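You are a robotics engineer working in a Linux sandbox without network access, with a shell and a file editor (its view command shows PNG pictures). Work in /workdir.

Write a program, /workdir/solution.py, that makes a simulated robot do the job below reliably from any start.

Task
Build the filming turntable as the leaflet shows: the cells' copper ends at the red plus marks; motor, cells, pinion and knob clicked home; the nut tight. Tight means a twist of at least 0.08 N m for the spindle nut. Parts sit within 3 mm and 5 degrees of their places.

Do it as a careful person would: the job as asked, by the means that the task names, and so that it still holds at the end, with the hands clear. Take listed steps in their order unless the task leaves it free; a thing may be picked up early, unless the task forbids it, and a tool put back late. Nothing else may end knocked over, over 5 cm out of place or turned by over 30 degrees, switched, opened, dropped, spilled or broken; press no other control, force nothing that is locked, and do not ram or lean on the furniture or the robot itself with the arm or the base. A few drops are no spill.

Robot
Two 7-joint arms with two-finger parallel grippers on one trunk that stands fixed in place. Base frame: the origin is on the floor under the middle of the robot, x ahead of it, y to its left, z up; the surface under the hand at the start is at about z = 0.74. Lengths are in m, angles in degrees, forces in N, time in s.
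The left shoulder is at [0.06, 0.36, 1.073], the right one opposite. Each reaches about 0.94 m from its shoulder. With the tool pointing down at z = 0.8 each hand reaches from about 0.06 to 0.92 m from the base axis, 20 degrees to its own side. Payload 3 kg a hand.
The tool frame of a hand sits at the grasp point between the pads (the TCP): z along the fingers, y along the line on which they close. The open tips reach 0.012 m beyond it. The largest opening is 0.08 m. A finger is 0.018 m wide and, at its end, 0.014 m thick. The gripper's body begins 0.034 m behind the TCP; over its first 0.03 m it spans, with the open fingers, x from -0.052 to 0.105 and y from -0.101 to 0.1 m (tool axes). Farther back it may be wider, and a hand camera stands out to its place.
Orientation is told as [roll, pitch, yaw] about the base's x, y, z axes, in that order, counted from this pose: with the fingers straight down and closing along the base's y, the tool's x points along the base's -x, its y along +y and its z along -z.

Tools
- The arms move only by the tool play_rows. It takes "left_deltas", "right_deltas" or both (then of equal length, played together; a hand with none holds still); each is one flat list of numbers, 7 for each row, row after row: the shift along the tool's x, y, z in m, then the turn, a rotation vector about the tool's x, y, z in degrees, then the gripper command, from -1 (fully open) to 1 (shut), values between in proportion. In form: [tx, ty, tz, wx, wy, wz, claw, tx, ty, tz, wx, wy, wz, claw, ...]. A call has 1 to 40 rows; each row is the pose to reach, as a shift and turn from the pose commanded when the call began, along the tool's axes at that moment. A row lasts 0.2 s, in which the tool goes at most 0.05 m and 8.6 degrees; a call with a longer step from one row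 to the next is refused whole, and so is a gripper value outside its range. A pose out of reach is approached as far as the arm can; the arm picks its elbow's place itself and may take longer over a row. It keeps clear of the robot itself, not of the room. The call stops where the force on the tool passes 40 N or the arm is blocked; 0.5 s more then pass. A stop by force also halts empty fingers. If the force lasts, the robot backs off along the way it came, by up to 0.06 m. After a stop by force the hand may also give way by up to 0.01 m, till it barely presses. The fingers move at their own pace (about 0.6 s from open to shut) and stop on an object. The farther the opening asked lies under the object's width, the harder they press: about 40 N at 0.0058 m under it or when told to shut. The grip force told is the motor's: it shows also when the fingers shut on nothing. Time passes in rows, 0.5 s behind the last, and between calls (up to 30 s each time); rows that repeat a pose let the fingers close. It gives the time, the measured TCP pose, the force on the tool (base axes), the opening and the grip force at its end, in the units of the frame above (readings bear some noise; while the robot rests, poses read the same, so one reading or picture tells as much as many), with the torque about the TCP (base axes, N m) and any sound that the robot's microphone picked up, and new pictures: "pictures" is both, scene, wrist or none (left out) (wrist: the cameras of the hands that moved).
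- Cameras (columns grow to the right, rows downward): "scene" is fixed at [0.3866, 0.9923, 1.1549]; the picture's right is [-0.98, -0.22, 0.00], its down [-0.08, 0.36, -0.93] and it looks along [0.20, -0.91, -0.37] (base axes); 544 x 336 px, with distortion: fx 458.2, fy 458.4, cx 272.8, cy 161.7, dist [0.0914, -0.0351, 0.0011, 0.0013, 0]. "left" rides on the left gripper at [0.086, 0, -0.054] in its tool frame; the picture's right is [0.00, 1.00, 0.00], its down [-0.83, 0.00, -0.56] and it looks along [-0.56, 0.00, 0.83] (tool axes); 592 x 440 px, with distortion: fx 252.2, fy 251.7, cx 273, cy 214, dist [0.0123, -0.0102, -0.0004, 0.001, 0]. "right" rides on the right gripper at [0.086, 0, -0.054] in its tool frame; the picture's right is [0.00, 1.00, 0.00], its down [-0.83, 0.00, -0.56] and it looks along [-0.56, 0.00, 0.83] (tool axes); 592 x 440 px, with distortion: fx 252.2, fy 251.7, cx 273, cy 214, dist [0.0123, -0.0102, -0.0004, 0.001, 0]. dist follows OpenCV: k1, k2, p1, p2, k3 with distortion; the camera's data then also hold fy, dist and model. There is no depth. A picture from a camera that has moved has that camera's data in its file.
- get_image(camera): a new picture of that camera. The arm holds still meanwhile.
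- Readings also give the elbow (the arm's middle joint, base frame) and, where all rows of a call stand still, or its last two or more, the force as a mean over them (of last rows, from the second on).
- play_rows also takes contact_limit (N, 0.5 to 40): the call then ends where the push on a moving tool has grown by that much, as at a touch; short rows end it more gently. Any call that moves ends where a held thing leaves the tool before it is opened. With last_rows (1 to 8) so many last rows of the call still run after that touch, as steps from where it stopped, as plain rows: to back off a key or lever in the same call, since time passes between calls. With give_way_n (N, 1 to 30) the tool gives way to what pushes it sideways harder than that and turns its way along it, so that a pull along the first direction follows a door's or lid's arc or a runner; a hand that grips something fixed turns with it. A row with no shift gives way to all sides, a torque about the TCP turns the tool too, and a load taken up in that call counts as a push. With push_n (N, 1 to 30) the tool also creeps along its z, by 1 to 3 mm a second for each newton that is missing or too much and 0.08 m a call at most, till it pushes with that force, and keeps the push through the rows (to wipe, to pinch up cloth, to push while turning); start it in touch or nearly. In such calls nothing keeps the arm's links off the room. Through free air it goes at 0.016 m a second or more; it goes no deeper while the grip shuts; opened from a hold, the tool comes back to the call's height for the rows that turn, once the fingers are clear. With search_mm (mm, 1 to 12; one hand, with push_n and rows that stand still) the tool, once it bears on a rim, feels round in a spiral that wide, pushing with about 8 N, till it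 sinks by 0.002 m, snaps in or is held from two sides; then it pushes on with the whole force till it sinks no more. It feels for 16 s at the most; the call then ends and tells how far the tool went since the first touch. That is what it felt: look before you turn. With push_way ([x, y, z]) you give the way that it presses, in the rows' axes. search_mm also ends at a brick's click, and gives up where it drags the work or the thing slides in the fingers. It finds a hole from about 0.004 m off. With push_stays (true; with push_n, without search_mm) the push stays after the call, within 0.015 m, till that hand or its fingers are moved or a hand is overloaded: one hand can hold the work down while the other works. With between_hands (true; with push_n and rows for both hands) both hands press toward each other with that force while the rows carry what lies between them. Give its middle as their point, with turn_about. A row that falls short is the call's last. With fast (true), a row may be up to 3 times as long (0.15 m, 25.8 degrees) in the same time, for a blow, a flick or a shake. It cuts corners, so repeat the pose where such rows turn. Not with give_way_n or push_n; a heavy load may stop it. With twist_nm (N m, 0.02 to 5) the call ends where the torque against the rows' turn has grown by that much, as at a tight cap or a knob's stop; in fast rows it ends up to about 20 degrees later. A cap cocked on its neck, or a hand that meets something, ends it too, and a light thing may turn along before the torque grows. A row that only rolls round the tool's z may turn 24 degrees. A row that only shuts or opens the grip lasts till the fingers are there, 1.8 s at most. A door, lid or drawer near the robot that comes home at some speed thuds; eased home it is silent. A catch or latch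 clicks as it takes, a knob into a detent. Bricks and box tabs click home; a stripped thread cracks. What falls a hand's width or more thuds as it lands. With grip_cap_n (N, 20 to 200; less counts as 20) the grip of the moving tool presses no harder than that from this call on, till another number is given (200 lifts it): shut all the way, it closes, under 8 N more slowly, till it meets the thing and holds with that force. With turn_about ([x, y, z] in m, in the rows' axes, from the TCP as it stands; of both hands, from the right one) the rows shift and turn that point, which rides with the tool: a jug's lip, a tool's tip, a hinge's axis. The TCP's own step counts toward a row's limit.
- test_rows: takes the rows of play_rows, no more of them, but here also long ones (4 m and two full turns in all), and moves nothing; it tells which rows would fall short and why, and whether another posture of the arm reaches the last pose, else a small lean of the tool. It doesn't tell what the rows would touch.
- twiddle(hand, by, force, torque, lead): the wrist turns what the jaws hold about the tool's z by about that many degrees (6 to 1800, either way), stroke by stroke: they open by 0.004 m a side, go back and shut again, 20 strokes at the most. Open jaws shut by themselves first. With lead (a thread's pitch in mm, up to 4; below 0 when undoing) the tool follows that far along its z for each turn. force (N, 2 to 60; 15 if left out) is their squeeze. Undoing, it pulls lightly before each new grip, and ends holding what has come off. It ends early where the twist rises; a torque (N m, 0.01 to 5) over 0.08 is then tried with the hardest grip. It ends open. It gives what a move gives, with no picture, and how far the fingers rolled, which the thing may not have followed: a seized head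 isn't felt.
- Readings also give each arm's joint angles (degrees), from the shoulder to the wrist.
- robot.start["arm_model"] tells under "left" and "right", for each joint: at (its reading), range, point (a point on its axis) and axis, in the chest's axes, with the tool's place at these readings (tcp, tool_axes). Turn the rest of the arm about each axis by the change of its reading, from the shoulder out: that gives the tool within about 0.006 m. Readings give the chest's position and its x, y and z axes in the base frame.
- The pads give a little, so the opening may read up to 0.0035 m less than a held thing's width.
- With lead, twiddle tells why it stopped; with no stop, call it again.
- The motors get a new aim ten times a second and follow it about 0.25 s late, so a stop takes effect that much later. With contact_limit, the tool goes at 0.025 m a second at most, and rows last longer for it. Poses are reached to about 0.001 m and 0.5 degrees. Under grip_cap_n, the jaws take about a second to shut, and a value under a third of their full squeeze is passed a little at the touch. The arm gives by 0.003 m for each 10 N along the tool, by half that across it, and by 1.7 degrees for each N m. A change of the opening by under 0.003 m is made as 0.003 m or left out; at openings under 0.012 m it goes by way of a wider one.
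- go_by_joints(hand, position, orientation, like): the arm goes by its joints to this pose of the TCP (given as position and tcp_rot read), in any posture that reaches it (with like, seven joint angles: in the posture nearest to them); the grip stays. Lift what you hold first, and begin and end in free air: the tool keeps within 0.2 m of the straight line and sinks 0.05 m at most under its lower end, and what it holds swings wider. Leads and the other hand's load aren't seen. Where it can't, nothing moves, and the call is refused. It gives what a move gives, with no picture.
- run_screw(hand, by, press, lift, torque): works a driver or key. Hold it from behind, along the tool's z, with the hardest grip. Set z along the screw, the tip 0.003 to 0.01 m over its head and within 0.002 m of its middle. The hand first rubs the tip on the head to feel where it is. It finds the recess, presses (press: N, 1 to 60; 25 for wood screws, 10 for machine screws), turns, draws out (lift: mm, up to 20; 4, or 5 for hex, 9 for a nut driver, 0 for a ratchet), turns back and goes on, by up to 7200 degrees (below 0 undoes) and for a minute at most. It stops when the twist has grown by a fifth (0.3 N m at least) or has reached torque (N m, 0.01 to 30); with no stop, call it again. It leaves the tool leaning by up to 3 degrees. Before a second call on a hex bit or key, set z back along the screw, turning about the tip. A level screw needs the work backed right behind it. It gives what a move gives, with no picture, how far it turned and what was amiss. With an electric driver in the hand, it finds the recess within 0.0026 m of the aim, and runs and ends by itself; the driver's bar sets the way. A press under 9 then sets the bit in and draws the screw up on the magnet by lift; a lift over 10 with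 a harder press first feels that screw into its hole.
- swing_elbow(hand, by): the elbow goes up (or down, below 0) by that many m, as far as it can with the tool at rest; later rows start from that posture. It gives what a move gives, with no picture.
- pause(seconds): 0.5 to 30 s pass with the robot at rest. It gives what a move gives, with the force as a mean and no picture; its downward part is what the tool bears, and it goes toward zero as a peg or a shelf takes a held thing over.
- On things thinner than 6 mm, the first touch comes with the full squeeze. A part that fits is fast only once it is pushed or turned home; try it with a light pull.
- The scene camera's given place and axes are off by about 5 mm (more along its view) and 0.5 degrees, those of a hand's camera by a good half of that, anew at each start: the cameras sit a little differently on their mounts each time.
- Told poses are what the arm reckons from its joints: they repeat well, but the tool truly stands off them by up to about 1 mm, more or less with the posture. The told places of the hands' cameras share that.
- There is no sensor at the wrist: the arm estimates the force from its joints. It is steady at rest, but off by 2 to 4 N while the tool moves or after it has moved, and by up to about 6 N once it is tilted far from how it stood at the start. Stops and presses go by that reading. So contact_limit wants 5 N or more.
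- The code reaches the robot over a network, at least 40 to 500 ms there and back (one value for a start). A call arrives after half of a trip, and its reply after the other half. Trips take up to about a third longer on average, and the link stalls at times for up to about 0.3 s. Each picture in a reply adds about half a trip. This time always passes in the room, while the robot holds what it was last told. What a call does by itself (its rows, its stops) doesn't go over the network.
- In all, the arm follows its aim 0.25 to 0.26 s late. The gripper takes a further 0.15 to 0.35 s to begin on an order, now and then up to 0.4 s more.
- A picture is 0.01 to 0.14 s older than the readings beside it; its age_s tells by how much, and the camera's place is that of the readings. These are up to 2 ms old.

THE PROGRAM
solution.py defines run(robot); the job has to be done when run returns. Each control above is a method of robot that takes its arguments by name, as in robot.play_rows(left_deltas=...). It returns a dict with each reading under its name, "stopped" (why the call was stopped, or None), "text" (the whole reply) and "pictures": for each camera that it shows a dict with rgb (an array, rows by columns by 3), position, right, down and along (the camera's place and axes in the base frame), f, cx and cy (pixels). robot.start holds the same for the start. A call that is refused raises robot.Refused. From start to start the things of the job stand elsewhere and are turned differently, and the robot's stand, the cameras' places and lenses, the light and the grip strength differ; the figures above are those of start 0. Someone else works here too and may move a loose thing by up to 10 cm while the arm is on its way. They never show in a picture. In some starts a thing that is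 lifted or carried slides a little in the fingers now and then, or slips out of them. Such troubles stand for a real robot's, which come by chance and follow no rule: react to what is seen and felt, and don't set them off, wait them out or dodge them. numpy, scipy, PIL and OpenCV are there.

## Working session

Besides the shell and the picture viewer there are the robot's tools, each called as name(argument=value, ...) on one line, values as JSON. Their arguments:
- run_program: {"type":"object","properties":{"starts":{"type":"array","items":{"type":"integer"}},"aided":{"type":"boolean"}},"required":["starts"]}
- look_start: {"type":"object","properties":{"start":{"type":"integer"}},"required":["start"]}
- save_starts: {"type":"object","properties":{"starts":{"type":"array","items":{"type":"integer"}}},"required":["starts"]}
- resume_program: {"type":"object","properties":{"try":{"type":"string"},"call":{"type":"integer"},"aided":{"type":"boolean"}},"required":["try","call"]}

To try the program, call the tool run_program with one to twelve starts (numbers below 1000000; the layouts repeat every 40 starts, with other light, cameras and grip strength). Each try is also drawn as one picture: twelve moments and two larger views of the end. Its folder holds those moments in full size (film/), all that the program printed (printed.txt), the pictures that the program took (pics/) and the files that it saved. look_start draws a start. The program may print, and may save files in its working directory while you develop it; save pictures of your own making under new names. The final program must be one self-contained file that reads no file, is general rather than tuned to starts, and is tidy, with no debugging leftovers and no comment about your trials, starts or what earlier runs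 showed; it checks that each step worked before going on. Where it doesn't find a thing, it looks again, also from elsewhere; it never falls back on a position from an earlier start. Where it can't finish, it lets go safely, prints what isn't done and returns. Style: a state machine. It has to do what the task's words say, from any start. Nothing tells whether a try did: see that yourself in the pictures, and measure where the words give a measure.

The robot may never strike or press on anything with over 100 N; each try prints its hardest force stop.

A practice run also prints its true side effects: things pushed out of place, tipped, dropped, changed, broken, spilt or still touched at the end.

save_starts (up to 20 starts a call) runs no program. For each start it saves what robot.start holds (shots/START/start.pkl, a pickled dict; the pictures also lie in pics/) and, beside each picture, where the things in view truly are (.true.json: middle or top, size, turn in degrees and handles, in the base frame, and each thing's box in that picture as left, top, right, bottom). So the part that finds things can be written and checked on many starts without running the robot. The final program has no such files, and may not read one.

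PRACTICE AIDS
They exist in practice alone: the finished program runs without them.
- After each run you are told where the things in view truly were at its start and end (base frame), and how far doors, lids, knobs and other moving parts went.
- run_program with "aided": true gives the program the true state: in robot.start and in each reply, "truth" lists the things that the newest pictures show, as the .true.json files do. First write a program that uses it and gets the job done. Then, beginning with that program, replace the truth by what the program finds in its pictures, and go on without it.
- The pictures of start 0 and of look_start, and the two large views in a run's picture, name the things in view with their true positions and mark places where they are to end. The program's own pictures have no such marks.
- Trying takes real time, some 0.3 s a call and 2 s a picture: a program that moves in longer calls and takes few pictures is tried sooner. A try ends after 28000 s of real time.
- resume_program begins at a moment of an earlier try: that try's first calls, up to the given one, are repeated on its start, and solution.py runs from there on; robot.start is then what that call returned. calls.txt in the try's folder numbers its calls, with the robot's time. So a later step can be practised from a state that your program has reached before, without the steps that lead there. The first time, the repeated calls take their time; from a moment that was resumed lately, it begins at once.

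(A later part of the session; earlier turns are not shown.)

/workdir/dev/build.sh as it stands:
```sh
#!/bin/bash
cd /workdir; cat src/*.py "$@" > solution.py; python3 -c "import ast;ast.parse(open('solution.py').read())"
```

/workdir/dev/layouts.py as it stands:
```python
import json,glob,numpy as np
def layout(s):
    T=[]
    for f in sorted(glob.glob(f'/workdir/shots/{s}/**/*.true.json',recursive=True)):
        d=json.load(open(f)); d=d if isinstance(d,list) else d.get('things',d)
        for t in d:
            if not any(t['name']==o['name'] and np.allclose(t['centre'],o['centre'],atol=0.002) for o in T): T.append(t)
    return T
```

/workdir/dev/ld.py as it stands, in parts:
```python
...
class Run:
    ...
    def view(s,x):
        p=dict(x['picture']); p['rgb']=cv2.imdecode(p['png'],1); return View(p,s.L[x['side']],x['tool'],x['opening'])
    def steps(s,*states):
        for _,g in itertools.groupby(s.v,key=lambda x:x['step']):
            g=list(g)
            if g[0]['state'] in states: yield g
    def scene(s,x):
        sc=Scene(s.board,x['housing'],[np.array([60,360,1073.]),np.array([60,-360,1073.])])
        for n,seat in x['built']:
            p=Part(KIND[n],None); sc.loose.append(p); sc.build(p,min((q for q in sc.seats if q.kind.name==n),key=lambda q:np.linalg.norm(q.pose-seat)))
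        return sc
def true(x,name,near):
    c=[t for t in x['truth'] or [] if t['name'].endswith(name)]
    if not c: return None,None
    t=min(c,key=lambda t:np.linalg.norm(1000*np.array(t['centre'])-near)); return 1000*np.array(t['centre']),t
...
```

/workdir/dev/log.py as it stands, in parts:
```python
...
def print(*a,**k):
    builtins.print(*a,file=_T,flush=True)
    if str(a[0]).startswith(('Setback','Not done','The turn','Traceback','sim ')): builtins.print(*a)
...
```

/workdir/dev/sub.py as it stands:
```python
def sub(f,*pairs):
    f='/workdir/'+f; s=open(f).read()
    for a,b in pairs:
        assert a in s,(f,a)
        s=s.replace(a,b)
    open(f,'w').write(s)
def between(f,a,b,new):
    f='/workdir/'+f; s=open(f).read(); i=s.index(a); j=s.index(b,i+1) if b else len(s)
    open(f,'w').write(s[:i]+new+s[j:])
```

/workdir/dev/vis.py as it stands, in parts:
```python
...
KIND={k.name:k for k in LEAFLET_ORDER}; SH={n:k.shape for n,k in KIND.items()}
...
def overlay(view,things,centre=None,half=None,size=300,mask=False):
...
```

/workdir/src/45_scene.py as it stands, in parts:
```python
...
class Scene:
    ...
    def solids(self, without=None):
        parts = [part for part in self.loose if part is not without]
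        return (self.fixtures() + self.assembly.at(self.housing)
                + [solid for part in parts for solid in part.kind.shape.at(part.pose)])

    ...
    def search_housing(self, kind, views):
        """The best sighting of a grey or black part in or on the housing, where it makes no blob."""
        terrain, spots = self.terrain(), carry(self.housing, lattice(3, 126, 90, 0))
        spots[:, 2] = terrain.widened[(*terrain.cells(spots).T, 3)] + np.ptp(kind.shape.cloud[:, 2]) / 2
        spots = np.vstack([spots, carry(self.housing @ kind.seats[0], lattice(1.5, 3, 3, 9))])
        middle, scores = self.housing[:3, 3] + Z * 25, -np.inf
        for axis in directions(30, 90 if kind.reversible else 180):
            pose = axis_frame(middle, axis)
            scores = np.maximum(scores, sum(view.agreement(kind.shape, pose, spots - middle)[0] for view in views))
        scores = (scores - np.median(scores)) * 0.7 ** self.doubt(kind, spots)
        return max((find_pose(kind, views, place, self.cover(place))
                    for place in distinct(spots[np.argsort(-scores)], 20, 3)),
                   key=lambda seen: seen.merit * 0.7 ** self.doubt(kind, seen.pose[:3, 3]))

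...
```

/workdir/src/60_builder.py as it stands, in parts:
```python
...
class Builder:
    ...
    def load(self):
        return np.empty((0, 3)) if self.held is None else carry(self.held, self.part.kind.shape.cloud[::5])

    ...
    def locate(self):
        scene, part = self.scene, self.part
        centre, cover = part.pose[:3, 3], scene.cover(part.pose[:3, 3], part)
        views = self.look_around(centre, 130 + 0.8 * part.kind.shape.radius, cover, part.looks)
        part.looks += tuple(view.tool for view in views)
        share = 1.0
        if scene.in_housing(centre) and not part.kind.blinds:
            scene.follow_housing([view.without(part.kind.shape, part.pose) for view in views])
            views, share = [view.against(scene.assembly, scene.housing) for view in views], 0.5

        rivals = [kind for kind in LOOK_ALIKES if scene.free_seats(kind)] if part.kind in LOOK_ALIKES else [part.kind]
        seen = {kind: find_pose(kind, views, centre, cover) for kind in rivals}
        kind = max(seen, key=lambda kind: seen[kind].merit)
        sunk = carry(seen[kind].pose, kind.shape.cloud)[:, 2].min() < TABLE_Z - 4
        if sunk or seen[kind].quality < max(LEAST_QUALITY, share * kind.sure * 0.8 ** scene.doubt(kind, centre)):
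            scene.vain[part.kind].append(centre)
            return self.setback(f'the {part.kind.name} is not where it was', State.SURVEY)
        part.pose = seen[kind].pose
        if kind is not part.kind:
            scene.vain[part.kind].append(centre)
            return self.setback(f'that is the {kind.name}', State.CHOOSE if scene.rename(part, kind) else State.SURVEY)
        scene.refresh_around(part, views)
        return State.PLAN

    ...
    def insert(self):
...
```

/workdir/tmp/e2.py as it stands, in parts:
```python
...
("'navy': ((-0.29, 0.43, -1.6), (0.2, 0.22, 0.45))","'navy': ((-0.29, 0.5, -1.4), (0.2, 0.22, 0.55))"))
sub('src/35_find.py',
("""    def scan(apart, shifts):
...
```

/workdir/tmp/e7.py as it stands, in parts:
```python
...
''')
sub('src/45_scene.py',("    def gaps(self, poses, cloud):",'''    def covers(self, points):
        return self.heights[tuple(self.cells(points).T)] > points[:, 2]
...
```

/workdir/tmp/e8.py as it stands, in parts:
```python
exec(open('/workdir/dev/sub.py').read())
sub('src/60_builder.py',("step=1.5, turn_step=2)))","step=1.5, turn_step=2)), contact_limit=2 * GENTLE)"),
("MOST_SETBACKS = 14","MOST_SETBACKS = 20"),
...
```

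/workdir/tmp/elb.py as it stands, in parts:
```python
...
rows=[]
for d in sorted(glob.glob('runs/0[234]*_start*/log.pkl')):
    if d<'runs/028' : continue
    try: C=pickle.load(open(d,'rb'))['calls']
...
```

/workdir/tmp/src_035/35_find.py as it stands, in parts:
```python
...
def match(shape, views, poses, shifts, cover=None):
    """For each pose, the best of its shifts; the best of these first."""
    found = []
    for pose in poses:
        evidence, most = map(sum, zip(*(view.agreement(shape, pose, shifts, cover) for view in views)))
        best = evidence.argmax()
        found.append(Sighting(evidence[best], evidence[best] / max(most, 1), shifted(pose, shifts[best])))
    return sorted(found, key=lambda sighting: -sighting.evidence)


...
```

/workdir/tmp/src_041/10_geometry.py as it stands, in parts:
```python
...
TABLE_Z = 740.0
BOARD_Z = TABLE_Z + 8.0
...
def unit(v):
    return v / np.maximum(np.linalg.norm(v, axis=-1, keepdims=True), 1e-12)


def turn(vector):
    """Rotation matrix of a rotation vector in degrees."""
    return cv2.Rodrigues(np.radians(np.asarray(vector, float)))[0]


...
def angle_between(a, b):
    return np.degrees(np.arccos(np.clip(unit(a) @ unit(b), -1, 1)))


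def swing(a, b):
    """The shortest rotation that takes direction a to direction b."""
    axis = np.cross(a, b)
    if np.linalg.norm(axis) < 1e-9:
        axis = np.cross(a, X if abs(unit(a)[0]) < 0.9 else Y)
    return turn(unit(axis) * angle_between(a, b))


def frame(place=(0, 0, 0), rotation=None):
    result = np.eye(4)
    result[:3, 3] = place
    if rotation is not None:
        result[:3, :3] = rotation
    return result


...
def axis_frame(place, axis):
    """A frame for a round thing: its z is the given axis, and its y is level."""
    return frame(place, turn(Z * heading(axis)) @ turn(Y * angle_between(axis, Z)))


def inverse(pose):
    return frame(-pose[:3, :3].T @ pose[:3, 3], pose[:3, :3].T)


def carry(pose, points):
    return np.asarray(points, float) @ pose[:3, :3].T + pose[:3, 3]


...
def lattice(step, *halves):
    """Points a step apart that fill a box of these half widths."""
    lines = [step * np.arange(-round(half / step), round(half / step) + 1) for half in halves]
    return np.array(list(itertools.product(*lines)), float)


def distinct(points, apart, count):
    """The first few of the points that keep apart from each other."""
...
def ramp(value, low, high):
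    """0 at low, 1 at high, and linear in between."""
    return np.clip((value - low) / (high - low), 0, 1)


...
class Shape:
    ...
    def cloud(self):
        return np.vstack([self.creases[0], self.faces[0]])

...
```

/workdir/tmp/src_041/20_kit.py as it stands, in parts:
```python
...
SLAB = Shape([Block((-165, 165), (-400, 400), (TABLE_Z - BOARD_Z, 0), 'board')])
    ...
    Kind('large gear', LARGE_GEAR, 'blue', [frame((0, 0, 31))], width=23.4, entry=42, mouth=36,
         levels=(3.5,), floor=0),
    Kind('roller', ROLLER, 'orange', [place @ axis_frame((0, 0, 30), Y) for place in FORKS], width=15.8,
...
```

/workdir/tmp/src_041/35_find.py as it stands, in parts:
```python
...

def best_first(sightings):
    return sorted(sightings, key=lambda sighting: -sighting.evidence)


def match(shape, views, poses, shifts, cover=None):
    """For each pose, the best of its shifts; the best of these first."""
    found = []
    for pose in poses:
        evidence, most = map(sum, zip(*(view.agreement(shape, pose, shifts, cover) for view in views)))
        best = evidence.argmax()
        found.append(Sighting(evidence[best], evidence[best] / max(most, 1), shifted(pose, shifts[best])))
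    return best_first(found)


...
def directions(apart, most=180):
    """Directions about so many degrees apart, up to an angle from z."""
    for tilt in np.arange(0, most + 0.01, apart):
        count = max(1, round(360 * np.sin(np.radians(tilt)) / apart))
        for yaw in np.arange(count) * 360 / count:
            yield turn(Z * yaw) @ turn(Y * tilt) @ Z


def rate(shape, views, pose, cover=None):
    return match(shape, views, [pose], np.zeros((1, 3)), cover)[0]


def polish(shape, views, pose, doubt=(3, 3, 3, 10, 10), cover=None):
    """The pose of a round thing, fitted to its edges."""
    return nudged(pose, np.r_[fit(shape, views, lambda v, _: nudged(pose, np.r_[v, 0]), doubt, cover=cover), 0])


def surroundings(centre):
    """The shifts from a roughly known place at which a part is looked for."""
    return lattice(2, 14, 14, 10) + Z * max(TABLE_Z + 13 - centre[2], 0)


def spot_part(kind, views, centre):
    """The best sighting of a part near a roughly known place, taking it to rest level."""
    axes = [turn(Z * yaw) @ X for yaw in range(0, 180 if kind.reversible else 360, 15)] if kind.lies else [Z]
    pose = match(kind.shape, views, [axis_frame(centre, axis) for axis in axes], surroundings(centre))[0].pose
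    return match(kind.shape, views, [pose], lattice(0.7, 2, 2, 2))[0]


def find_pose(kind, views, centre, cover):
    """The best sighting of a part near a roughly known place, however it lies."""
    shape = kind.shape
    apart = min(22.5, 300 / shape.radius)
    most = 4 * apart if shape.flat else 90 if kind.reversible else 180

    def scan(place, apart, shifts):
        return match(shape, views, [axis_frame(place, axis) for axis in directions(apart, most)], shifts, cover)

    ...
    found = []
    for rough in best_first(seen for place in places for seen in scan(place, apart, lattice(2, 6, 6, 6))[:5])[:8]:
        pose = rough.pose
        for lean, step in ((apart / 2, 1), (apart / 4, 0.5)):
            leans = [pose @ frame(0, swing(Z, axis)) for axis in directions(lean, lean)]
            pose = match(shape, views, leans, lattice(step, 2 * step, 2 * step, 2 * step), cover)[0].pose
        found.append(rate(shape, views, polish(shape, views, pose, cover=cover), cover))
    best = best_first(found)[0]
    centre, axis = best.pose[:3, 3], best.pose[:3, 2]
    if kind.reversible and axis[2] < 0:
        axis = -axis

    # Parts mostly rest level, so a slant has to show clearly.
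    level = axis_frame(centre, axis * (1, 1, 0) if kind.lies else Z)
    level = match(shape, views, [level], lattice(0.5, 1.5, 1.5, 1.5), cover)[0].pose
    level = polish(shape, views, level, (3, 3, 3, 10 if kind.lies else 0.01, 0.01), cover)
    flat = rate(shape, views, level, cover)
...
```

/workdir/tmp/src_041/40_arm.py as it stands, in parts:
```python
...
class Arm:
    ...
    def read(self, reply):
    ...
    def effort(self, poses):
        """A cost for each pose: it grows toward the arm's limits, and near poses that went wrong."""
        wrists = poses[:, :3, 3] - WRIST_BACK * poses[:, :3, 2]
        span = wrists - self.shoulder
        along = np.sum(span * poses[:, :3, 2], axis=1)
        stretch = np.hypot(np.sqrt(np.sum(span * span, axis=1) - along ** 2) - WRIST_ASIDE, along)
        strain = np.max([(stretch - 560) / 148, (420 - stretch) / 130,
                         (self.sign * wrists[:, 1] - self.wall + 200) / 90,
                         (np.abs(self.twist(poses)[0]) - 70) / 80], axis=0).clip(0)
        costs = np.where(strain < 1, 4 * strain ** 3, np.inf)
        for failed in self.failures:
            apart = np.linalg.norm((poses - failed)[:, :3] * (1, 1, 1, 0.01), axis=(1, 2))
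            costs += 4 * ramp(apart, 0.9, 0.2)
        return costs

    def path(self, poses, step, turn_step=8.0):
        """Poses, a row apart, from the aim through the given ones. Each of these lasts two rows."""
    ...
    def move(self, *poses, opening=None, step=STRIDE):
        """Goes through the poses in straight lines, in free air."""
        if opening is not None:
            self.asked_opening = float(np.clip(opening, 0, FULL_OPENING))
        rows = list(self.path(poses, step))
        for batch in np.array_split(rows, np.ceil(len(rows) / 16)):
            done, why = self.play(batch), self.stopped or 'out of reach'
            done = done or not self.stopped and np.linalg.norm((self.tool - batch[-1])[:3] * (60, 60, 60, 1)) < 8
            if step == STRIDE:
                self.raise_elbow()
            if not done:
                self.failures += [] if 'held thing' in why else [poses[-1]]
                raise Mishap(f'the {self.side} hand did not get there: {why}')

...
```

```bash
cd /workdir && cat > tmp/sg.py <<'E'
exec(open('/workdir/dev/ld.py').read())
R=Run('runs/042_start213')
g=[g for g in R.steps('LOCATE') if g[0]['kind']=='small gear'][0]
views=[R.view(x) for x in g]; sc=R.scene(g[0]); k=KIND['small gear']; c=g[0]['part'][:3,3]; print(c,true(g[0],'small gear',c))
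cover=sc.cover(c)
s=find_pose(k,views,c,cover); print(s.evidence,s.quality,s.pose[:3,3],s.pose[:3,2],carry(s.pose,k.shape.cloud)[:,2].min())
tc,t=true(g[0],'small gear',c)
best=None
for yaw in range(0,360,30):
    p=axis_frame(tc,turn(Z*yaw)@turn(Y*22)@Z); p=match(k.shape,views,[p],lattice(0.5,2,2,2),cover)[0].pose
    r=rate(k.shape,views,polish(k.shape,views,p,cover=cover),cover); print(yaw,r.evidence,r.quality,r.pose[:3,3],r.pose[:3,2])
    if best is None or r.evidence>best.evidence: best=r
ims=[overlay(v,th,tc,35,330) for v in views for th in ([],[(k.shape,s.pose)],[(k.shape,best.pose)])]
cv2.imwrite('tmp/o.png',np.vstack([np.hstack(ims[:3]),np.hstack(ims[3:])])[...,::-1])
E
python3 tmp/sg.py
```

```text
[ 481.3 -113.3  750. ] (array([ 481., -114.,  751.]), {'name': 'small gear', 'centre': [0.481, -0.114, 0.751], 'size': [0.027, 0.026, 0.012], 'yaw': 173.0, 'tilt': 22, 'foot_top_z': [0.739, 0.762]})
140.44943 0.47143502521364955 [ 483.32 -112.13  743.04] [ 0.15  0.01 -0.99] 736.1493968207
0 66.293045 0.16698861756308167 [ 482.84 -112.27  749.19] [ 0.39 -0.05  0.92]
30 74.48604 0.2016460774415929 [ 483.41 -111.2   748.18] [0.3  0.2  0.93]
60 79.93533 0.21108094907341718 [ 482.68 -112.44  748.35] [0.19 0.22 0.96]
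90 95.28169 0.2551839996381813 [ 481.58 -111.79  749.1 ] [-0.01  0.31  0.95]
120 156.80731 0.3965536533808464 [ 480.75 -112.98  750.24] [-0.3   0.11  0.95]
150 180.5451 0.4412682999797207 [ 481.15 -112.78  750.71] [-0.37 -0.02  0.93]
180 173.8558 0.42852730870534644 [ 481.14 -112.66  750.66] [-0.38 -0.04  0.93]
210 179.19281 0.43912291680498283 [ 481.14 -112.57  750.69] [-0.38 -0.06  0.92]
240 109.58772 0.24717311356167154 [ 481.9  -113.55  751.31] [-0.07 -0.33  0.94]
270 102.11199 0.23167625839923298 [ 482.13 -113.81  751.15] [-0.04 -0.38  0.93]
300 87.87256 0.20511400965645793 [ 483.32 -113.14  750.16] [ 0.13 -0.29  0.95]
330 79.0518 0.18949124984346083 [ 482.88 -112.92  750.09] [ 0.27 -0.18  0.95]
```

```bash
cd /workdir && cat > tmp/elb2.py <<'E'
exec(open('/workdir/dev/ld.py').read())
rows=pickle.load(open('tmp/elb.pkl','rb'))
S=pickle.load(open('shots/0/start.pkl','rb')); m=S['arm_model']['right']; print(m['range']); print(np.array(m['point'])); print(np.array(m['axis'])); print(m['at'],m['tcp'])
def nominal(T,sh):
    w=T[:3,3]-207*T[:3,2]; span=w-sh; out=unit(span*(1,1,0)); side=np.cross(Z,out)
    return np.linalg.norm(span[:2]), span[2], np.degrees(np.arctan2(T[:3,2]@out,-T[2,2])), np.degrees(np.arcsin(T[:3,2]@side))
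D=np.array([(*nominal(r[8],r[9]),r[2],r[3],r[10][4],np.sign(r[9][1])) for r in rows])
m=(abs(D[:,3])<8)&(abs(D[:,4])<50)
A=np.column_stack([np.ones(m.sum()),D[m,:3]]); co=np.linalg.lstsq(A,D[m,5],rcond=None)[0]; print(co,np.std(A@co-D[m,5]))
q=np.column_stack([np.ones(len(D)),D[:,:3]])@co
for r,d,qq in zip(rows,D,q):
    if d[4]<-120: print(r[0],round(r[1]),r[5][:5],r[6],'far %.0f up %.0f out %.0f side %.0f across %.0f q6 %.0f q5 %.0f sign %.0f'%tuple(d),'nominal q6 %.0f'%qq)
for lo in range(-40,40,8):
    for a,b in((0,10),(10,20),(20,60)):
        k=(q>=lo)&(q<lo+8)&(abs(D[:,3])>=a)&(abs(D[:,3])<b)
        if k.any(): print('nom q6',lo,'side',a,k.sum(),np.percentile(D[k,4],[0,10,50,90,100]))
E
python3 tmp/elb2.py 2>&1 | cut -c1-200
```

```text
[[-164.0, 164.0], [-99.0, 99.0], [-164.0, 164.0], [6.0, 174.0], [-164.0, 164.0], [-33.0, 179.0], [-209.0, 119.0]]
[[ 0.06 -0.36  0.  ]
 [ 0.06 -0.36  0.  ]
 [ 0.02 -0.37  0.31]
 [ 0.09 -0.34  0.32]
 [ 0.44 -0.2   0.2 ]
 [ 0.44 -0.2   0.2 ]
 [ 0.52 -0.17  0.09]]
[[ 0.    0.    1.  ]
 [-0.29  0.96  0.  ]
 [-0.14 -0.04  0.99]
 [-0.38  0.92 -0.02]
 [ 0.8   0.32 -0.51]
 [-0.38  0.93 -0.  ]
 [ 0.   -0.   -1.  ]]
[16.8, -8.53, 5.85, 129.06, 1.0, 59.44, 22.11] [0.5167, -0.1676, -0.0066]
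[-4.87  0.08  0.15 -0.86] 4.722277347102296
034_start105 699 play_ SET_DOWN far 451 up -135 out 21 side -35 across -166 q6 -6 q5 -44 sign -1 nominal q6 -6
034_start105 744 play_ SET_DOWN far 440 up -156 out 25 side -44 across -219 q6 -8 q5 -20 sign -1 nominal q6 -14
034_start105 785 play_ SET_DOWN far 460 up -94 out 19 side -30 across -130 q6 -1 q5 -38 sign -1 nominal q6 2
034_start105 894 play_ SET_DOWN far 450 up -132 out 20 side -34 across -146 q6 -3 q5 -62 sign -1 nominal q6 -6
034_start105 935 play_ SET_DOWN far 446 up -96 out 23 side -28 across -147 q6 -9 q5 -26 sign -1 nominal q6 -3
034_start105 984 play_ SET_DOWN far 439 up -157 out 25 side -44 across -225 q6 -8 q5 -6 sign -1 nominal q6 -14
034_start105 1093 play_ SET_DOWN far 440 up -157 out 25 side -44 across -225 q6 -8 q5 2 sign -1 nominal q6 -14
034_start105 1201 play_ SET_DOWN far 439 up -157 out 25 side -44 across -212 q6 -7 q5 -51 sign -1 nominal q6 -14
034_start105 1308 play_ SET_DOWN far 449 up -135 out 21 side -35 across -186 q6 -7 q5 7 sign -1 nominal q6 -6
034_start105 1355 play_ SET_DOWN far 440 up -157 out 25 side -44 across -224 q6 -8 q5 -3 sign -1 nominal q6 -14
034_start105 1556 play_ SET_DOWN far 439 up -156 out 25 side -44 across -229 q6 -8 q5 30 sign -1 nominal q6 -14
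034_start105 1559 swing SET_DOWN far 439 up -156 out 25 side -44 across -134 q6 11 q5 -89 sign -1 nominal q6 -14
034_start105 1562 play_ SET_DOWN far 439 up -169 out 25 side -44 across -135 q6 11 q5 -90 sign -1 nominal q6 -16
034_start105 1564 play_ SET_DOWN far 439 up -169 out 25 side -44 across -135 q6 11 q5 -90 sign -1 nominal q6 -16
034_start105 1566 play_ SET_DOWN far 439 up -125 out 25 side -44 across -121 q6 13 q5 -87 sign -1 nominal q6 -9
034_start105 1601 play_ SET_DOWN far 441 up -157 out 25 side -44 across -225 q6 -8 q5 -8 sign -1 nominal q6 -14
034_start105 1650 play_ SET_DOWN far 439 up -158 out 25 side -44 across -226 q6 -8 q5 2 sign -1 nominal q6 -14
035_start76 1080 play_ SET_DOWN far 443 up -157 out 25 side -43 across -204 q6 -7 q5 -54 sign -1 nominal q6 -14
042_start213 392 play_ SET_DOWN far 446 up -179 out 30 side -54 across -273 q6 3 q5 63 sign -1 nominal q6 -21
042_start213 396 swing SET_DOWN far 446 up -180 out 30 side -54 across -214 q6 5 q5 -66 sign -1 nominal q6 -21
042_start213 397 play_ RECOVER far 446 up -150 out 29 side -54 across -206 q6 6 q5 -66 sign -1 nominal q6 -16
042_start213 398 play_ SURVEY far 445 up -37 out 29 side -54 across -167 q6 17 q5 -67 sign -1 nominal q6 0
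042_start231 614 play_ SET_DOWN far 453 up -100 out 19 side -28 across -148 q6 -5 q5 -2 sign -1 nominal q6 0
042_start234 603 play_ SET_DOWN far 465 up -99 out 19 side -29 across -138 q6 -2 q5 -22 sign -1 nominal q6 2
nom q6 -32 side 0 3 [-86.46 -86.45 -86.41 -83.3  -82.53]
nom q6 -24 side 0 4 [-76.1  -74.25 -69.95 -69.69 -69.57]
nom q6 -24 side 20 16 [-272.73 -210.07  -81.2   -21.43    8.79]
nom q6 -16 side 0 4 [-61.89 -49.31 -19.9  -19.18 -18.89]
nom q6 -16 side 10 7 [-79.34 -79.26 -77.   -70.17 -70.12]
nom q6 -16 side 20 44 [-229.4  -224.28  -68.55  -11.23   11.1 ]
nom q6 -8 side 0 13 [-62.85 -14.77  41.99  53.98  67.06]
nom q6 -8 side 10 21 [-110.57 -100.06  -72.    -21.95    3.52]
nom q6 -8 side 20 18 [-186.23 -152.87  -30.55   -4.22   17.66]
nom q6 0 side 0 52 [-67.94 -46.52  -7.45  39.44  47.75]
nom q6 0 side 10 53 [-102.34  -80.06  -27.14   47.28   52.56]
nom q6 0 side 20 33 [-167.3  -127.19  -26.26    6.65   43.48]
nom q6 8 side 0 226 [-86.39 -62.16  14.14  42.65  74.59]
nom q6 8 side 10 68 [-97.26 -74.01  -2.16  44.12  58.64]
nom q6 8 side 20 41 [-89.65 -81.16 -20.27  19.76  46.03]
nom q6 16 side 0 871 [-94.53 -50.93   5.75  42.26  98.97]
nom q6 16 side 10 352 [-101.4   -66.99   22.26   47.24   82.17]
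nom q6 16 side 20 22 [-93.4  -66.43   3.77  45.71  71.91]
nom q6 24 side 0 2468 [-106.74  -44.93    8.74   47.98   96.91]
nom q6 24 side 10 778 [-103.15  -13.48   21.84   43.49   92.33]
nom q6 24 side 20 35 [-69.48 -51.98 -18.4   44.67  73.06]
nom q6 32 side 0 5591 [-110.54  -41.22   11.23   45.91   97.87]
nom q6 32 side 10 460 [-89.93 -12.04  20.15  45.06 107.79]
nom q6 32 side 20 25 [-83.05 -58.33 -42.4   21.01  35.56]
```

```bash
cd /workdir && cat >> tmp/elb2.py <<'E'
print('----')
own=D[:,3]*D[:,7]
print('rows: own-side lean; cols: outward lean; worst inward across (count)')
outs=range(-50,60,10)
print('     ',' '.join('%11d'%o for o in outs))
for s in range(-60,60,10):
    line=[]
    for o in outs:
        k=(own>=s)&(own<s+10)&(D[:,2]>=o)&(D[:,2]<o+10)
        line.append('%5d(%4d)'%(D[k,4].min(),k.sum()) if k.any() else ' '*11)
    print('%5d'%s,' '.join(line))
E
python3 tmp/elb2.py 2>&1 | sed -n '/----/,$p' | cut -c1-200; python3 - <<'E'
import pickle,numpy as np
np.set_printoptions(precision=2,suppress=True,linewidth=200)
for d,a,b in(('042_start231',590,630),('042_start234',585,612)):
  L=pickle.load(open('/workdir/runs/%s/log.pkl'%d,'rb'))
  for c in L['calls']:
    if a<c[3]<b: print(c[0],c[1],round(c[3],1),c[4][:3,3],'z',c[4][:3,2],np.array(c[5]),c[6],(c[8] or '')[:30],c[11])
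E
```

```text
----
rows: own-side lean; cols: outward lean; worst inward across (count)
              -50         -40         -30         -20         -10           0          10          20          30          40          50
  -60                                                                                                                                    
  -50                                                                                                                                    
  -40                                                                                                                                    
  -30                                       -39(  13)    16(   9)     5(  12)    17(   2)                                                
  -20                           -43(  12)   -57(  55)   -43( 106)   -25(1311)   -13(  47)    28(   5)                                    
  -10               -15(   5)    -1(   6)   -32( 551)  -108(4534)   -82(5105)   -95( 557)   -44(  88)   -14(  20)   -86(   4)            
    0                            -4( 108)    -6( 378)   -93(4100)  -110(5800)  -106( 704)   -62(  85)    20(  22)   -69(   4)            
   10                                       -41(   5)   -58( 288)  -103( 119)   -97( 153)  -110(  39)   -70(  10)                        
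   20                            32(   5)               -75(  15)   -83(  11)  -148(  34)  -147(   4)                                    
   30                          -104(   4)                           -69(  13)  -129(   7)  -186(  20)                                    
   40                                                               -60(  21)   -93(  27)  -229(  59)                                    
   50                                                                 5(   4)    -9(   5)  -272(   4)                                    
right play_rows 591.8 [ 529.7 -277.1  807. ] z [ 0.  0. -1.] [  7.1  18.6   2.5 141.3  -2.1  20.   21.6] [ 236.9 -333.9 1346.2]  LOCATE
right play_rows 595.3 [ 524.5 -270.4  807.2] z [ 0.   -0.01 -1.  ] [ -8.5  19.2  16.9 141.5 -16.7  20.7 -47.3] [ 239.8 -363.  1344.8]  LOCATE
right play_rows 601.9 [ 581.5 -273.   800.7] z [ 0.39  0.03 -0.92] [ 17.6  26.6  -7.8 142.7  -3.  -11.6  11.1] [ 267.8 -305.8 1318.9]  PICK
right play_rows 604.1 [ 516.6 -276.3  784.1] z [ 0.38  0.03 -0.92] [ 19.7  25.7  -8.7 152.9  -2.4 -20.8  10.3] [ 262.1 -301.  1321.9]  PICK
right play_rows 607.0 [ 517.  -276.5  755.2] z [ 0.38  0.03 -0.92] [ 18.9  31.7  -7.8 150.6  -2.4 -24.5  10.8] [ 287.1 -293.9 1298.9]  PICK
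right play_rows 609.4 [ 517.1 -276.4  755.2] z [ 0.38  0.03 -0.92] [ 18.9  31.7  -7.8 150.6  -2.4 -24.5  10.8] [ 285.9 -294.  1299. ]  PICK
right play_rows 610.9 [ 516.5 -276.9  766.8] z [ 0.38  0.03 -0.92] [ 19.1  29.3  -8.1 151.6  -2.4 -23.1  10.6] [ 277.  -297.1 1309. ]  SET_DOWN
right play_rows 614.5 [ 549.8 -179.1  800.3] z [ 0.49 -0.25 -0.83] [ 80.4  42.1 -50.7 142.3  -2.1  -5.4 -34.5] [ 165.1 -124.1 1273.1]  SET_DOWN
right swing_elbow 616.9 [ 549.5 -179.3  800. ] z [ 0.49 -0.25 -0.83] [ 52.7  28.6 -32.9 132.8 -82.   11.3  27.2] [ 223.9 -218.  1317. ]  SET_DOWN
right play_rows 620.3 [578.2 -98.6 775.6] z [ 0.56 -0.46 -0.69] [ 53.2  38.2 -19.4 118.2 -69.1  36.  -39.9] [ 236.1 -171.  1272.9]  SET_DOWN
right play_rows 622.8 [577.9 -97.7 764.1] z [ 0.56 -0.46 -0.69] [ 53.1  39.9 -19.2 117.3 -69.4  35.6 -38.9] [ 238.9 -165.9 1265.1] stopped in row 9 (right hand): SET_DOWN
right play_rows 624.8 [578.  -97.7 764.1] z [ 0.56 -0.46 -0.69] [ 53.1  39.9 -19.2 117.3 -69.4  35.6 -38.9] [ 238.9 -165.9 1265.1]  SET_DOWN
right play_rows 626.3 [577.7 -97.5 808.9] z [ 0.55 -0.46 -0.69] [ 53.   33.2 -18.9 120.3 -67.8  38.  -43.2] [ 225.1 -186.1 1294.8]  SET_DOWN
right play_rows 628.8 [574.6 -95.6 822.3] z [ 0. -0. -1.] [  12.1   28.7   14.6  120.8  -13.4   31.8 -110.4] [ 272.  -292.9 1311.8]  LOCATE
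right play_rows 591.6 [ 581.1 -226.1  800.3] z [ 0.47 -0.02 -0.88] [ 43.3  31.8 -27.3 142.   -7.3 -17.   33.4] [ 252.  -230.9 1303. ]  PICK
right play_rows 593.4 [ 519.7 -222.4  784.9] z [ 0.48 -0.02 -0.88] [ 50.9  32.1 -29.6 151.2  -2.3 -24.6  33. ] [ 236.1 -208.  1302.1]  PICK
right play_rows 596.2 [ 520.  -222.3  755.6] z [ 0.47 -0.02 -0.88] [ 47.7  37.8 -26.4 148.7  -3.  -28.1  34.6] [ 257.  -198.1 1277.1]  PICK
right play_rows 598.3 [ 520.  -222.3  755.6] z [ 0.47 -0.02 -0.88] [ 47.7  37.8 -26.4 148.7  -3.  -28.1  34.6] [ 257.1 -198.2 1277.8]  PICK
right play_rows 599.7 [ 520.2 -222.1  767.9] z [ 0.47 -0.02 -0.88] [ 48.5  35.3 -27.3 149.7  -2.9 -26.7  33.8] [ 249.  -203.2 1288. ]  SET_DOWN
right play_rows 603.2 [ 551.5 -154.4  801.8] z [ 0.5  -0.25 -0.83] [ 80.9  41.7 -52.7 139.2 -21.6  -2.5 -12.9] [ 164.1 -125.9 1276. ]  SET_DOWN
right swing_elbow 605.5 [ 552.2 -155.   802. ] z [ 0.5  -0.25 -0.83] [ 37.2  25.8 -14.1 130.8 -84.9  20.2  31. ] [ 239.  -248.9 1322.8]  SET_DOWN
right play_rows 608.7 [577.3 -98.  775.6] z [ 0.51 -0.43 -0.74] [ 39.1  35.9  -5.7 118.  -73.   39.1 -40.9] [ 260.9 -208.  1281.3]  SET_DOWN
right play_rows 611.0 [578.3 -98.  764.7] z [ 0.52 -0.43 -0.74] [ 39.3  37.6  -5.9 117.1 -74.1  38.8 -39.9] [ 265.2 -202.9 1273.2] stopped in row 9 (right hand): SET_DOWN
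```

```bash
cd /workdir && cat > tmp/loc.py <<'E'
exec(open('/workdir/dev/ld.py').read())
import os
if not os.path.exists('tmp/loc.pkl'):
    cases=[]; n=0
    for d in sorted(glob.glob('runs/0[234]*_start*/log.pkl')):
        if d<'runs/028' or '036'<=d[5:8]<='041': continue
        R=Run(os.path.dirname(d))
        for g in R.steps('LOCATE'):
            x=g[0]
            if not x['truth'] or len(g)<2: continue
            c,t=true(x,x['kind'],x['part'][:3,3])
            if t is None or np.linalg.norm(c-x['part'][:3,3])>20: continue
            k=KIND[x['kind']]; n+=1
            if np.linalg.norm((c-x['housing'][:3,3])[:2])<130: continue
            if (not k.lies and t['tilt']>8) or n%14==0: cases.append((R.name,g,R.L,R.board,c,t))
    pickle.dump(cases,open('tmp/loc.pkl','wb')); print(len(cases)); sys.exit()
cases=pickle.load(open('tmp/loc.pkl','rb')); out={}
half=int(sys.argv[2])
for i,(name,g,L,board,c,t) in enumerate(cases):
    if i%2!=half: continue
    R=Run.__new__(Run); R.L,R.board=L,board
    views=[R.view(x) for x in g]; sc=R.scene(g[0]); k=KIND[g[0]['kind']]; c0=g[0]['part'][:3,3]
    t0=time.time()
    s=sc.find(k,views,c0) if hasattr(sc,'find') else find_pose(k,views,c0,sc.cover(c0))
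    tilt=angle_between(s.pose[:3,2],Z); dt=0 if k.lies else min(abs(tilt-t['tilt']),abs(180-tilt-t['tilt']) if k.reversible else 999)
    out[i]=(name,k.name,t['tilt'],tilt,np.linalg.norm(s.pose[:3,3]-c),dt,s.evidence,s.quality,time.time()-t0)
pickle.dump(out,open('tmp/loc_%s_%d.pkl'%(sys.argv[1],half),'wb'))
E
rm -f tmp/loc.pkl; time python3 tmp/loc.py; ls -la tmp/loc.pkl; export OMP_NUM_THREADS=1; time (python3 tmp/loc.py a 0 & python3 tmp/loc.py a 1; wait)
cat > tmp/locr.py <<'E'
import pickle,sys,numpy as np
O=[{**pickle.load(open('tmp/loc_%s_0.pkl'%a,'rb')),**pickle.load(open('tmp/loc_%s_1.pkl'%a,'rb'))} for a in sys.argv[1:]]
for i in sorted(O[0]):
    if any(o[i][4]>3 or o[i][5]>10 for o in O): print(i,*O[0][i][:3],*['| tilt %.0f err %.1f dt %.0f ev %.0f q %.2f'%o[i][3:8] for o in O])
for o in O: print(len(o),sum(v[4]>3 or v[5]>10 for v in o.values()),np.mean([v[8] for v in o.values()]))
E
python3 tmp/locr.py a
```

```text
115
-rw-r--r-- 1 agent agent 78759088 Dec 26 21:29 tmp/loc.pkl
4 028_start46 roller 0 | tilt 90 err 17.5 dt 0 ev 11 q 0.06
33 031_start75 platter 4 | tilt 4 err 3.1 dt 0 ev 5129 q 0.63
83 035_start86 large gear 175 | tilt 15 err 1.0 dt 160 ev 328 q 0.37
84 035_start86 large gear 175 | tilt 0 err 1.7 dt 175 ev 290 q 0.34
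85 035_start86 large gear 175 | tilt 0 err 8.4 dt 175 ev 283 q 0.33
86 035_start86 large gear 175 | tilt 0 err 7.0 dt 175 ev 338 q 0.39
87 035_start86 large gear 175 | tilt 0 err 1.1 dt 175 ev 285 q 0.33
88 035_start86 large gear 175 | tilt 0 err 6.6 dt 175 ev 314 q 0.37
89 035_start86 large gear 175 | tilt 0 err 6.6 dt 175 ev 315 q 0.36
103 042_start213 small gear 22 | tilt 171 err 8.5 dt 149 ev 140 q 0.47
115 10 1.5934365624966829
real	0m2.718s
user	0m1.405s
sys	0m1.246s

real	1m37.456s
user	3m5.413s
sys	0m1.684s
```

```bash
cd /workdir && python3 - <<'E'
import sys; sys.path.insert(0,'dev')
from sub import *
between('src/35_find.py','def find_pose(','    centre, axis = best.pose[:3, 3]','''def find_pose(kind, views, centre, cover, board):
    """The best sighting of a part near a roughly known place, however it lies."""
    shape = kind.shape
    apart = min(22.5, 300 / shape.radius)
    most = 4 * apart if shape.flat else 90

    def likeliest(sightings, count):
        return sorted(sightings, key=lambda seen: -seen.evidence * (1 - 0.1 * (seen.pose[2, 2] < -0.5))
                      * ramp(sinking(shape, seen.pose, board), 14, 1.5))[:count]

    def scan(place, apart, shifts):
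        axes = list(directions(apart, most))
        axes += [-axis for axis in axes if axis[2] > 0.1 and not (kind.reversible or kind.blinds)]
        return match(shape, views, [axis_frame(place, axis) for axis in axes], shifts, cover)

    starts = [spot_part(kind, views, centre)] + scan(centre, min(2 * most / 3, 45), surroundings(centre))
    places = distinct([start.pose[:3, 3] for start in likeliest(starts, 5)], 6, 3)
    found = []
    for rough in likeliest([seen for place in places
                            for seen in likeliest(scan(place, apart, lattice(2, 6, 6, 6)), 5)], 8):
        pose = rough.pose
        for lean, step in ((apart / 2, 1), (apart / 4, 0.5)):
            leans = [pose @ frame(0, swing(Z, axis)) for axis in directions(lean, lean)]
            pose = match(shape, views, leans, lattice(step, 2 * step, 2 * step, 2 * step), cover)[0].pose
        found.append(rate(shape, views, polish(shape, views, pose, cover=cover), cover))
    best, = likeliest(found, 1)
''')
sub('src/35_find.py',('''def spot_part(kind''','''def sinking(shape, pose, board):
    """How deep a shape at this pose would reach into the board or the table."""
    points = carry(pose, shape.cloud[::3])
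    over_board = np.all(np.abs(carry(inverse(board), points)[:, :2]) < SLAB.solids[0].half[:2] - 8, axis=1)
    return np.max(np.where(over_board, BOARD_Z, TABLE_Z) - points[:, 2])


def spot_part(kind'''),
('''def best_first(sightings):
    return sorted(sightings, key=lambda sighting: -sighting.evidence)


''',''),
('    return best_first(found)\n','    return sorted(found, key=lambda sighting: -sighting.evidence)\n'))
sub('src/45_scene.py',('find_pose(kind, views, place, self.cover(place))','find_pose(kind, views, place, self.cover(place), self.board)'))
sub('src/60_builder.py',('find_pose(kind, views, centre, cover) for','find_pose(kind, views, centre, cover, scene.board) for'),
('carry(seen[kind].pose, kind.shape.cloud)[:, 2].min() < TABLE_Z - 4','sinking(kind.shape, seen[kind].pose, scene.board) > 5'))
E
grep -n best_first src/*.py; sed -i 's/find_pose(k,views,c0,sc.cover(c0))/find_pose(k,views,c0,sc.cover(c0),board)/; s/time.time()-t0)$/time.time()-t0,sinking(k.shape,s.pose,board))/' tmp/loc.py;  export OMP_NUM_THREADS=1; time (python3 tmp/loc.py b 0 & python3 tmp/loc.py b 1; wait); python3 tmp/locr.py a b; python3 -c "
import pickle
o={**pickle.load(open('tmp/loc_b_0.pkl','rb')),**pickle.load(open('tmp/loc_b_1.pkl','rb'))}
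print(sorted([(round(v[9],1),v[1]) for v in o.values()])[::-1][:14])"
```

```text
4 028_start46 roller 0 | tilt 90 err 17.5 dt 0 ev 11 q 0.06 | tilt 86 err 10.2 dt 0 ev 1 q 0.00
33 031_start75 platter 4 | tilt 4 err 3.1 dt 0 ev 5129 q 0.63 | tilt 4 err 3.1 dt 0 ev 5067 q 0.63
83 035_start86 large gear 175 | tilt 15 err 1.0 dt 160 ev 328 q 0.37 | tilt 176 err 1.0 dt 1 ev 388 q 0.59
84 035_start86 large gear 175 | tilt 0 err 1.7 dt 175 ev 290 q 0.34 | tilt 175 err 1.5 dt 0 ev 364 q 0.59
85 035_start86 large gear 175 | tilt 0 err 8.4 dt 175 ev 283 q 0.33 | tilt 175 err 1.0 dt 0 ev 381 q 0.60
86 035_start86 large gear 175 | tilt 0 err 7.0 dt 175 ev 338 q 0.39 | tilt 174 err 1.4 dt 1 ev 421 q 0.66
87 035_start86 large gear 175 | tilt 0 err 1.1 dt 175 ev 285 q 0.33 | tilt 175 err 0.7 dt 0 ev 379 q 0.59
88 035_start86 large gear 175 | tilt 0 err 6.6 dt 175 ev 314 q 0.37 | tilt 174 err 1.0 dt 1 ev 401 q 0.64
89 035_start86 large gear 175 | tilt 0 err 6.6 dt 175 ev 315 q 0.36 | tilt 177 err 1.8 dt 2 ev 409 q 0.62
103 042_start213 small gear 22 | tilt 171 err 8.5 dt 149 ev 140 q 0.47 | tilt 21 err 1.4 dt 1 ev 180 q 0.44
115 10 1.5934365624966829
115 2 1.6559297437253206
[(np.float64(6.8), 'roller'), (np.float64(2.5), 'nut'), (np.float64(2.4), 'nut'), (np.float64(1.2), 'small gear'), (np.float64(1.2), 'motor'), (np.float64(1.1), 'small gear'), (np.float64(1.1), 'small gear'), (np.float64(1.1), 'small gear'), (np.float64(1.0), 'large gear'), (np.float64(0.9), 'small gear'), (np.float64(0.9), 'small gear'), (np.float64(0.8), 'roller'), (np.float64(0.8), 'plinth'), (np.float64(0.8), 'plinth')]
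real	1m38.430s
user	3m12.094s
sys	0m2.086s
```

```bash
cd /workdir && cat dev/plans.py | head -50; cat tmp/flip.py; export OMP_NUM_THREADS=1; (time python3 dev/plans.py) > tmp/plans_before.txt 2>&1; tail -30 tmp/plans_before.txt | cut -c1-220
```

```text
exec(open('/workdir/dev/vis.py').read())
from layouts import layout
class Fake:
    def __init__(s,st): s.start=st
def scene_of(s):
    T=layout(s); H=[t for t in T if 'housing' in t['name']][0]['centre']; H=frame((H[0]*1000+18,H[1]*1000,748))
    sc=Scene(shifted(H,X*30),H,[np.array([60,360,1073.]),np.array([60,-360,1073.])])
    for t in T:
        for k in LEAFLET_ORDER:
            if t['name'].endswith(k.name):
                c=np.array(t['centre'])*1000
                if k.lies: ax=turn(Z*t['yaw'])@X
                else:
                    b=c-sc.board[:3,3]; out=-X if b[0]<-150 else Y*np.sign(b[1])
                    ax=turn(np.cross(Z,out)*t['tilt'])@Z
                sc.loose.append(Part(k,axis_frame(c,ax)))
    return sc
for s in map(int,sys.argv[1:]) if len(sys.argv)>1 else range(40):
    st=pickle.load(open(f'/workdir/shots/{s}/start.pkl','rb')); arms=[Arm(Fake(st),x) for x in ('left','right')]
    sc=scene_of(s); row=[]; t0=time.time()
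    for k in LEAFLET_ORDER:
        for part in [p for p in sc.loose if p.kind is k]:
            txt=''
            for n in range(4):
                p=plan_part(part,sc,arms,n)
                if p is None or p.seat is not None: break
                txt+='(%s%.0f/%.0f)'%(p.arm.side[0],p.cost,angle_between(p.grasp[:3,2],-Z))
                P=sc.housing@p.place; part.pose=resting_pose(k,P[:2,3],heading(P[:3,2]),90*k.lies)
            if txt or not p or p.cost>6.5: row.append(k.name[:3]+txt+(':%s%.1f/%.0f/%.0f'%(p.arm.side[0],p.cost,angle_between(p.grasp[:3,2],-Z),angle_between((p.place@p.hold.pose)[:3,2],-Z)) if p else ':FAIL'))
            if p:
                for a in arms: a.parked=a is not p.arm
            sc.build(part,p.seat if p and p.seat is not None else sc.free_seats(k)[0])
    print(s,' '.join(row),'%.0fs'%(time.time()-t0),flush=True)
exec(open('/workdir/tmp/tight.py').read().split('res={}')[0].replace("if len(sys.argv)>2: exec(open(sys.argv[2]).read())",""))
for name in sys.argv[2:]:
  kind=KIND[name]
  for n in range(N):
    H=level_frame(rng.choice([625,675,725]),rng.uniform(-100,100),748); sc=stage(kind,H)
    for tilt in (180,90):
        P=resting_pose(kind,H[:2,3]+(rng.uniform(-100,50),-150),rng.uniform(0,360),tilt); part=Part(kind,P); sc.loose=[part]; t0=time.time()
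        m=plan_part(part,sc,arms,0)
        if m is None: print(name,tilt,'none'); continue
        E=sc.housing@m.place
        print(name,tilt,'-> %.0f'%angle_between(E[:3,2],Z),'cost %.1f lean %.0f/%.0f w %d gap %.1f seat %s'%(m.cost,angle_between(m.grasp[:3,2],-Z),angle_between((E@m.hold.pose)[:3,2],-Z),m.hold.width,m.gap,m.seat is not None),inverse(m.hold.pose)[:3,3],carry(inverse(sc.board),E[:3,3]),'%.0fs'%(time.time()-t0),flush=True)
14 rol(r7/10):r2.0/0/0 rol(l9/20):r2.8/0/0 8s
15 cel(l6/0):l5.2/15/15 rol(l5/0):r2.5/0/0 rol(l5/0):r2.3/0/0 9s
16 rol(l6/0):r2.2/0/0 rol(l6/0):l2.5/0/0 9s
17 cel(l7/0):l5.0/15/15 rol(l9/10):r2.5/0/0 rol(l5/0):r3.4/0/0 12s
18 cel(l8/0):l5.1/15/15 rol(l5/0):r2.0/0/0 9s
19 rol(r5/0):l2.5/0/0 rol(l6/0):r3.2/0/0 9s
20 cel(l6/0):l4.8/15/15 rol(l10/20):r2.5/0/0 8s
21 cel(r7/0):l5.2/15/15 rol(r6/0):r2.0/0/0 rol(r9/20):r2.3/0/0 10s
22 cel(l6/0):l4.8/15/15 cel(l8/0):l5.0/15/15 rol(r10/20):r2.0/0/0 rol:l7.1/10/10 rol(l7/0):r4.2/0/0 13s
23 rol(l5/0):l2.6/0/0 rol(r9/20):r2.5/0/0 rol(l12/10):r3.5/0/0 nut(r7/10):l2.1/0/0 11s
24 rol(l5/0):l2.6/0/0 rol(l11/20):r2.5/0/0 rol(l11/20):r3.4/0/0 9s
25 cel(l10/0):l4.8/15/15 rol(l9/10):r3.3/0/0 14s
26 cel(l6/0):l4.8/15/15 cel(l7/0):l4.3/15/15 rol(l5/0):r2.0/0/0 rol(l5/0):l2.5/0/0 rol:l7.0/10/10 12s
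27 cel(l6/0):l4.8/15/15 cel(l6/0):l4.3/15/15 rol(l6/0):l3.4/0/0 11s
28 cel(l7/0):l5.1/15/15 cel(l8/5):l4.6/15/15 rol(l7/0):l2.5/0/0 11s
29 cel(l7/0):l4.4/15/15 lar:r6.7/15/15 rol(l10/25):l2.3/0/0 rol(l12/25):l4.3/0/0 12s
30 cel(r7/0):l4.8/15/15 rol(l7/10):l2.5/0/0 rol(l7/0):r3.2/0/0 10s
31 rol:l6.6/5/5 rol:l6.6/10/10 kno(l9/50):l0.3/0/0 nut(r5/0):l1.4/0/0 10s
32  6s
33 rol:l8.7/10/10 6s
34 rol:l6.6/10/10 rol(l4/0):l2.3/0/0 rol(l12/30):l4.3/0/0 kno(l8/50):l0.3/0/0 nut(r6/5):l1.4/0/0 pli(r5/15):l0.6/0/0 13s
35 rol(l7/10):r2.0/0/0 rol(l5/0):l2.5/0/0 10s
36 cel(r5/0):l4.8/15/15 rol(r7/10):l2.5/0/0 rol(l6/0):r3.2/0/0 10s
37 rol(l12/20):r2.4/0/0 rol:l8.1/0/0 rol(r21/40):l7.5/5/5 pli:l8.3/25/25 13s
38 rol(l4/0):l2.5/0/0 rol(l9/20):r3.2/0/0 8s
39 cel:l9.6/20/20 rol(l18/30):l4.0/0/0 rol(r19/30):r5.3/0/0 nut(r8/15):r2.7/0/0 15s

real	6m42.388s
user	6m37.005s
sys	0m4.920s
```

```bash
cd /workdir && python3 - <<'E'
import sys; sys.path.insert(0,'dev')
from sub import *
sub('src/40_arm.py',("""        strain = np.max([(stretch - 560) / 148, (420 - stretch) / 130,
""","""        unwieldy = unit(span * (1, 1, 0)) @ turn(Z * 60 * self.sign).T      # a lean this way swings the elbow in
        strain = np.max([(stretch - 560) / 148, (420 - stretch) / 130,
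                         (np.sum(unwieldy * poses[:, :3, 2], axis=1) - 0.5) / 0.3,
"""),
("""        for batch in np.array_split(rows, np.ceil(len(rows) / 16)):
""","""        leans = max(angle_between(row[:3, 2], -Z) for row in rows) > 32
        for batch in np.array_split(rows, np.ceil(len(rows) / (6 if leans else 16))):
"""))
sub('src/20_kit.py',("levels=(3.5,), floor=0),","levels=(3.5,), makeshift=((-4, 0),), floor=0),"))
E
export OMP_NUM_THREADS=1; python3 dev/plans.py $(seq 0 19) > tmp/pa.txt 2>&1 & python3 dev/plans.py $(seq 20 39) > tmp/pb.txt 2>&1; wait; cat tmp/pa.txt tmp/pb.txt > tmp/plans_after.txt; diff <(sed 's/ [0-9]*s$//' tmp/plans_before.txt | head -40) <(sed 's/ [0-9]*s$//' tmp/plans_after.txt); timeout 250 python3 tmp/flip.py 2 "large gear" "small gear" knob plinth
```

```text
13c13
< 12 cel(l8/0):l4.8/15/15 rol(l6/0):r2.0/0/0 rol(r5/0):l2.5/0/0 rol(l5/0):r3.2/0/0 kno(l9/50):r0.3/0/0
---
> 12 cel(l8/0):l4.8/15/15 rol(l6/0):r2.0/0/0 rol(r5/0):l2.5/0/0 rol(l5/0):r3.2/0/0 kno(l9/25):r0.3/0/0
32c32
< 31 rol:l6.6/5/5 rol:l6.6/10/10 kno(l9/50):l0.3/0/0 nut(r5/0):l1.4/0/0
---
> 31 rol:l6.6/5/5 rol:l6.6/10/10 kno(l9/40):l0.3/0/0 nut(r5/0):l1.4/0/0
35c35
< 34 rol:l6.6/10/10 rol(l4/0):l2.3/0/0 rol(l12/30):l4.3/0/0 kno(l8/50):l0.3/0/0 nut(r6/5):l1.4/0/0 pli(r5/15):l0.6/0/0
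---
> 34 rol:l6.6/10/10 rol(l4/0):l2.3/0/0 rol(l12/30):l4.3/0/0 kno(l9/40):l0.3/0/0 nut(r6/5):l1.4/0/0 pli(r5/15):l0.6/0/0
large gear 180 -> 90 cost 24.1 lean 30/60 w 60 gap 4.0 seat False [2.   0.   9.96] [-115.   -333.96   30.2 ] 7s
large gear 90 -> 20 cost 12.7 lean 30/40 w 60 gap 4.0 seat False [3.46 0.   3.  ] [ -55.   -273.96   16.9 ] 1s
large gear 180 -> 90 cost 24.7 lean 50/40 w 60 gap 4.0 seat False [-3.06  0.    9.07] [-105.   -125.9    30.18] 5s
large gear 90 -> 20 cost 11.9 lean 30/40 w 60 gap 4.0 seat False [3.46 0.   3.  ] [-105.  -125.9   16.9] 2s
small gear 180 -> 95 cost 28.0 lean 25/60 w 29 gap 4.0 seat False [ 1.27  0.   10.72] [-125.    -85.93   14.25] 7s
small gear 90 -> 40 cost 13.5 lean 30/20 w 29 gap 4.0 seat False [2.6 0.  3.5] [-125.    -85.93   13.79] 2s
small gear 180 -> 95 cost 27.3 lean 25/60 w 29 gap 4.0 seat False [ 1.27  0.   10.72] [-135.    214.34   14.25] 8s
small gear 90 -> 40 cost 13.3 lean 30/20 w 29 gap 4.0 seat False [-2.6  0.   3.5] [-135.    -65.66   13.78] 2s
knob 180 -> 110 cost 34.1 lean 25/45 w 22 gap 4.0 seat False [-0.85  0.    8.19] [-125.   -176.17   12.55] 10s
knob 90 -> 30 cost 9.3 lean 10/50 w 22 gap 4.0 seat False [-1.97  0.    5.35] [-105.   -116.17   12.42] 1s
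knob 180 -> 110 cost 34.1 lean 25/45 w 22 gap 4.0 seat False [-0.85  0.    8.19] [-135.   -184.3    12.55] 9s
knob 90 -> 40 cost 11.0 lean 0/50 w 22 gap 4.0 seat False [-2.  0.  5.] [-135.   -244.3    13.18] 1s
plinth 180 -> 95 cost 24.6 lean 25/60 w 56 gap 4.0 seat False [-3.8   0.    1.84] [-105.   -274.31   29.26] 6s
plinth 90 -> 10 cost 8.3 lean 40/40 w 56 gap 4.0 seat False [ 6.89  0.   10.79] [-105.   -114.31   19.63] 1s
plinth 180 -> 90 cost 21.4 lean 30/60 w 56 gap 4.0 seat False [-4.5   0.    2.21] [-105.   -325.43   28.  ] 6s
plinth 90 -> 30 cost 9.1 lean 20/40 w 56 gap 4.0 seat False [8.46 0.   8.08] [-105.   -125.43   26.98] 1s
```

```bash
cd /workdir && dev/build.sh dev/log.py && awk 'length>120' src/*.py; cp -r src tmp/src_043
```

```text
(no output)
```

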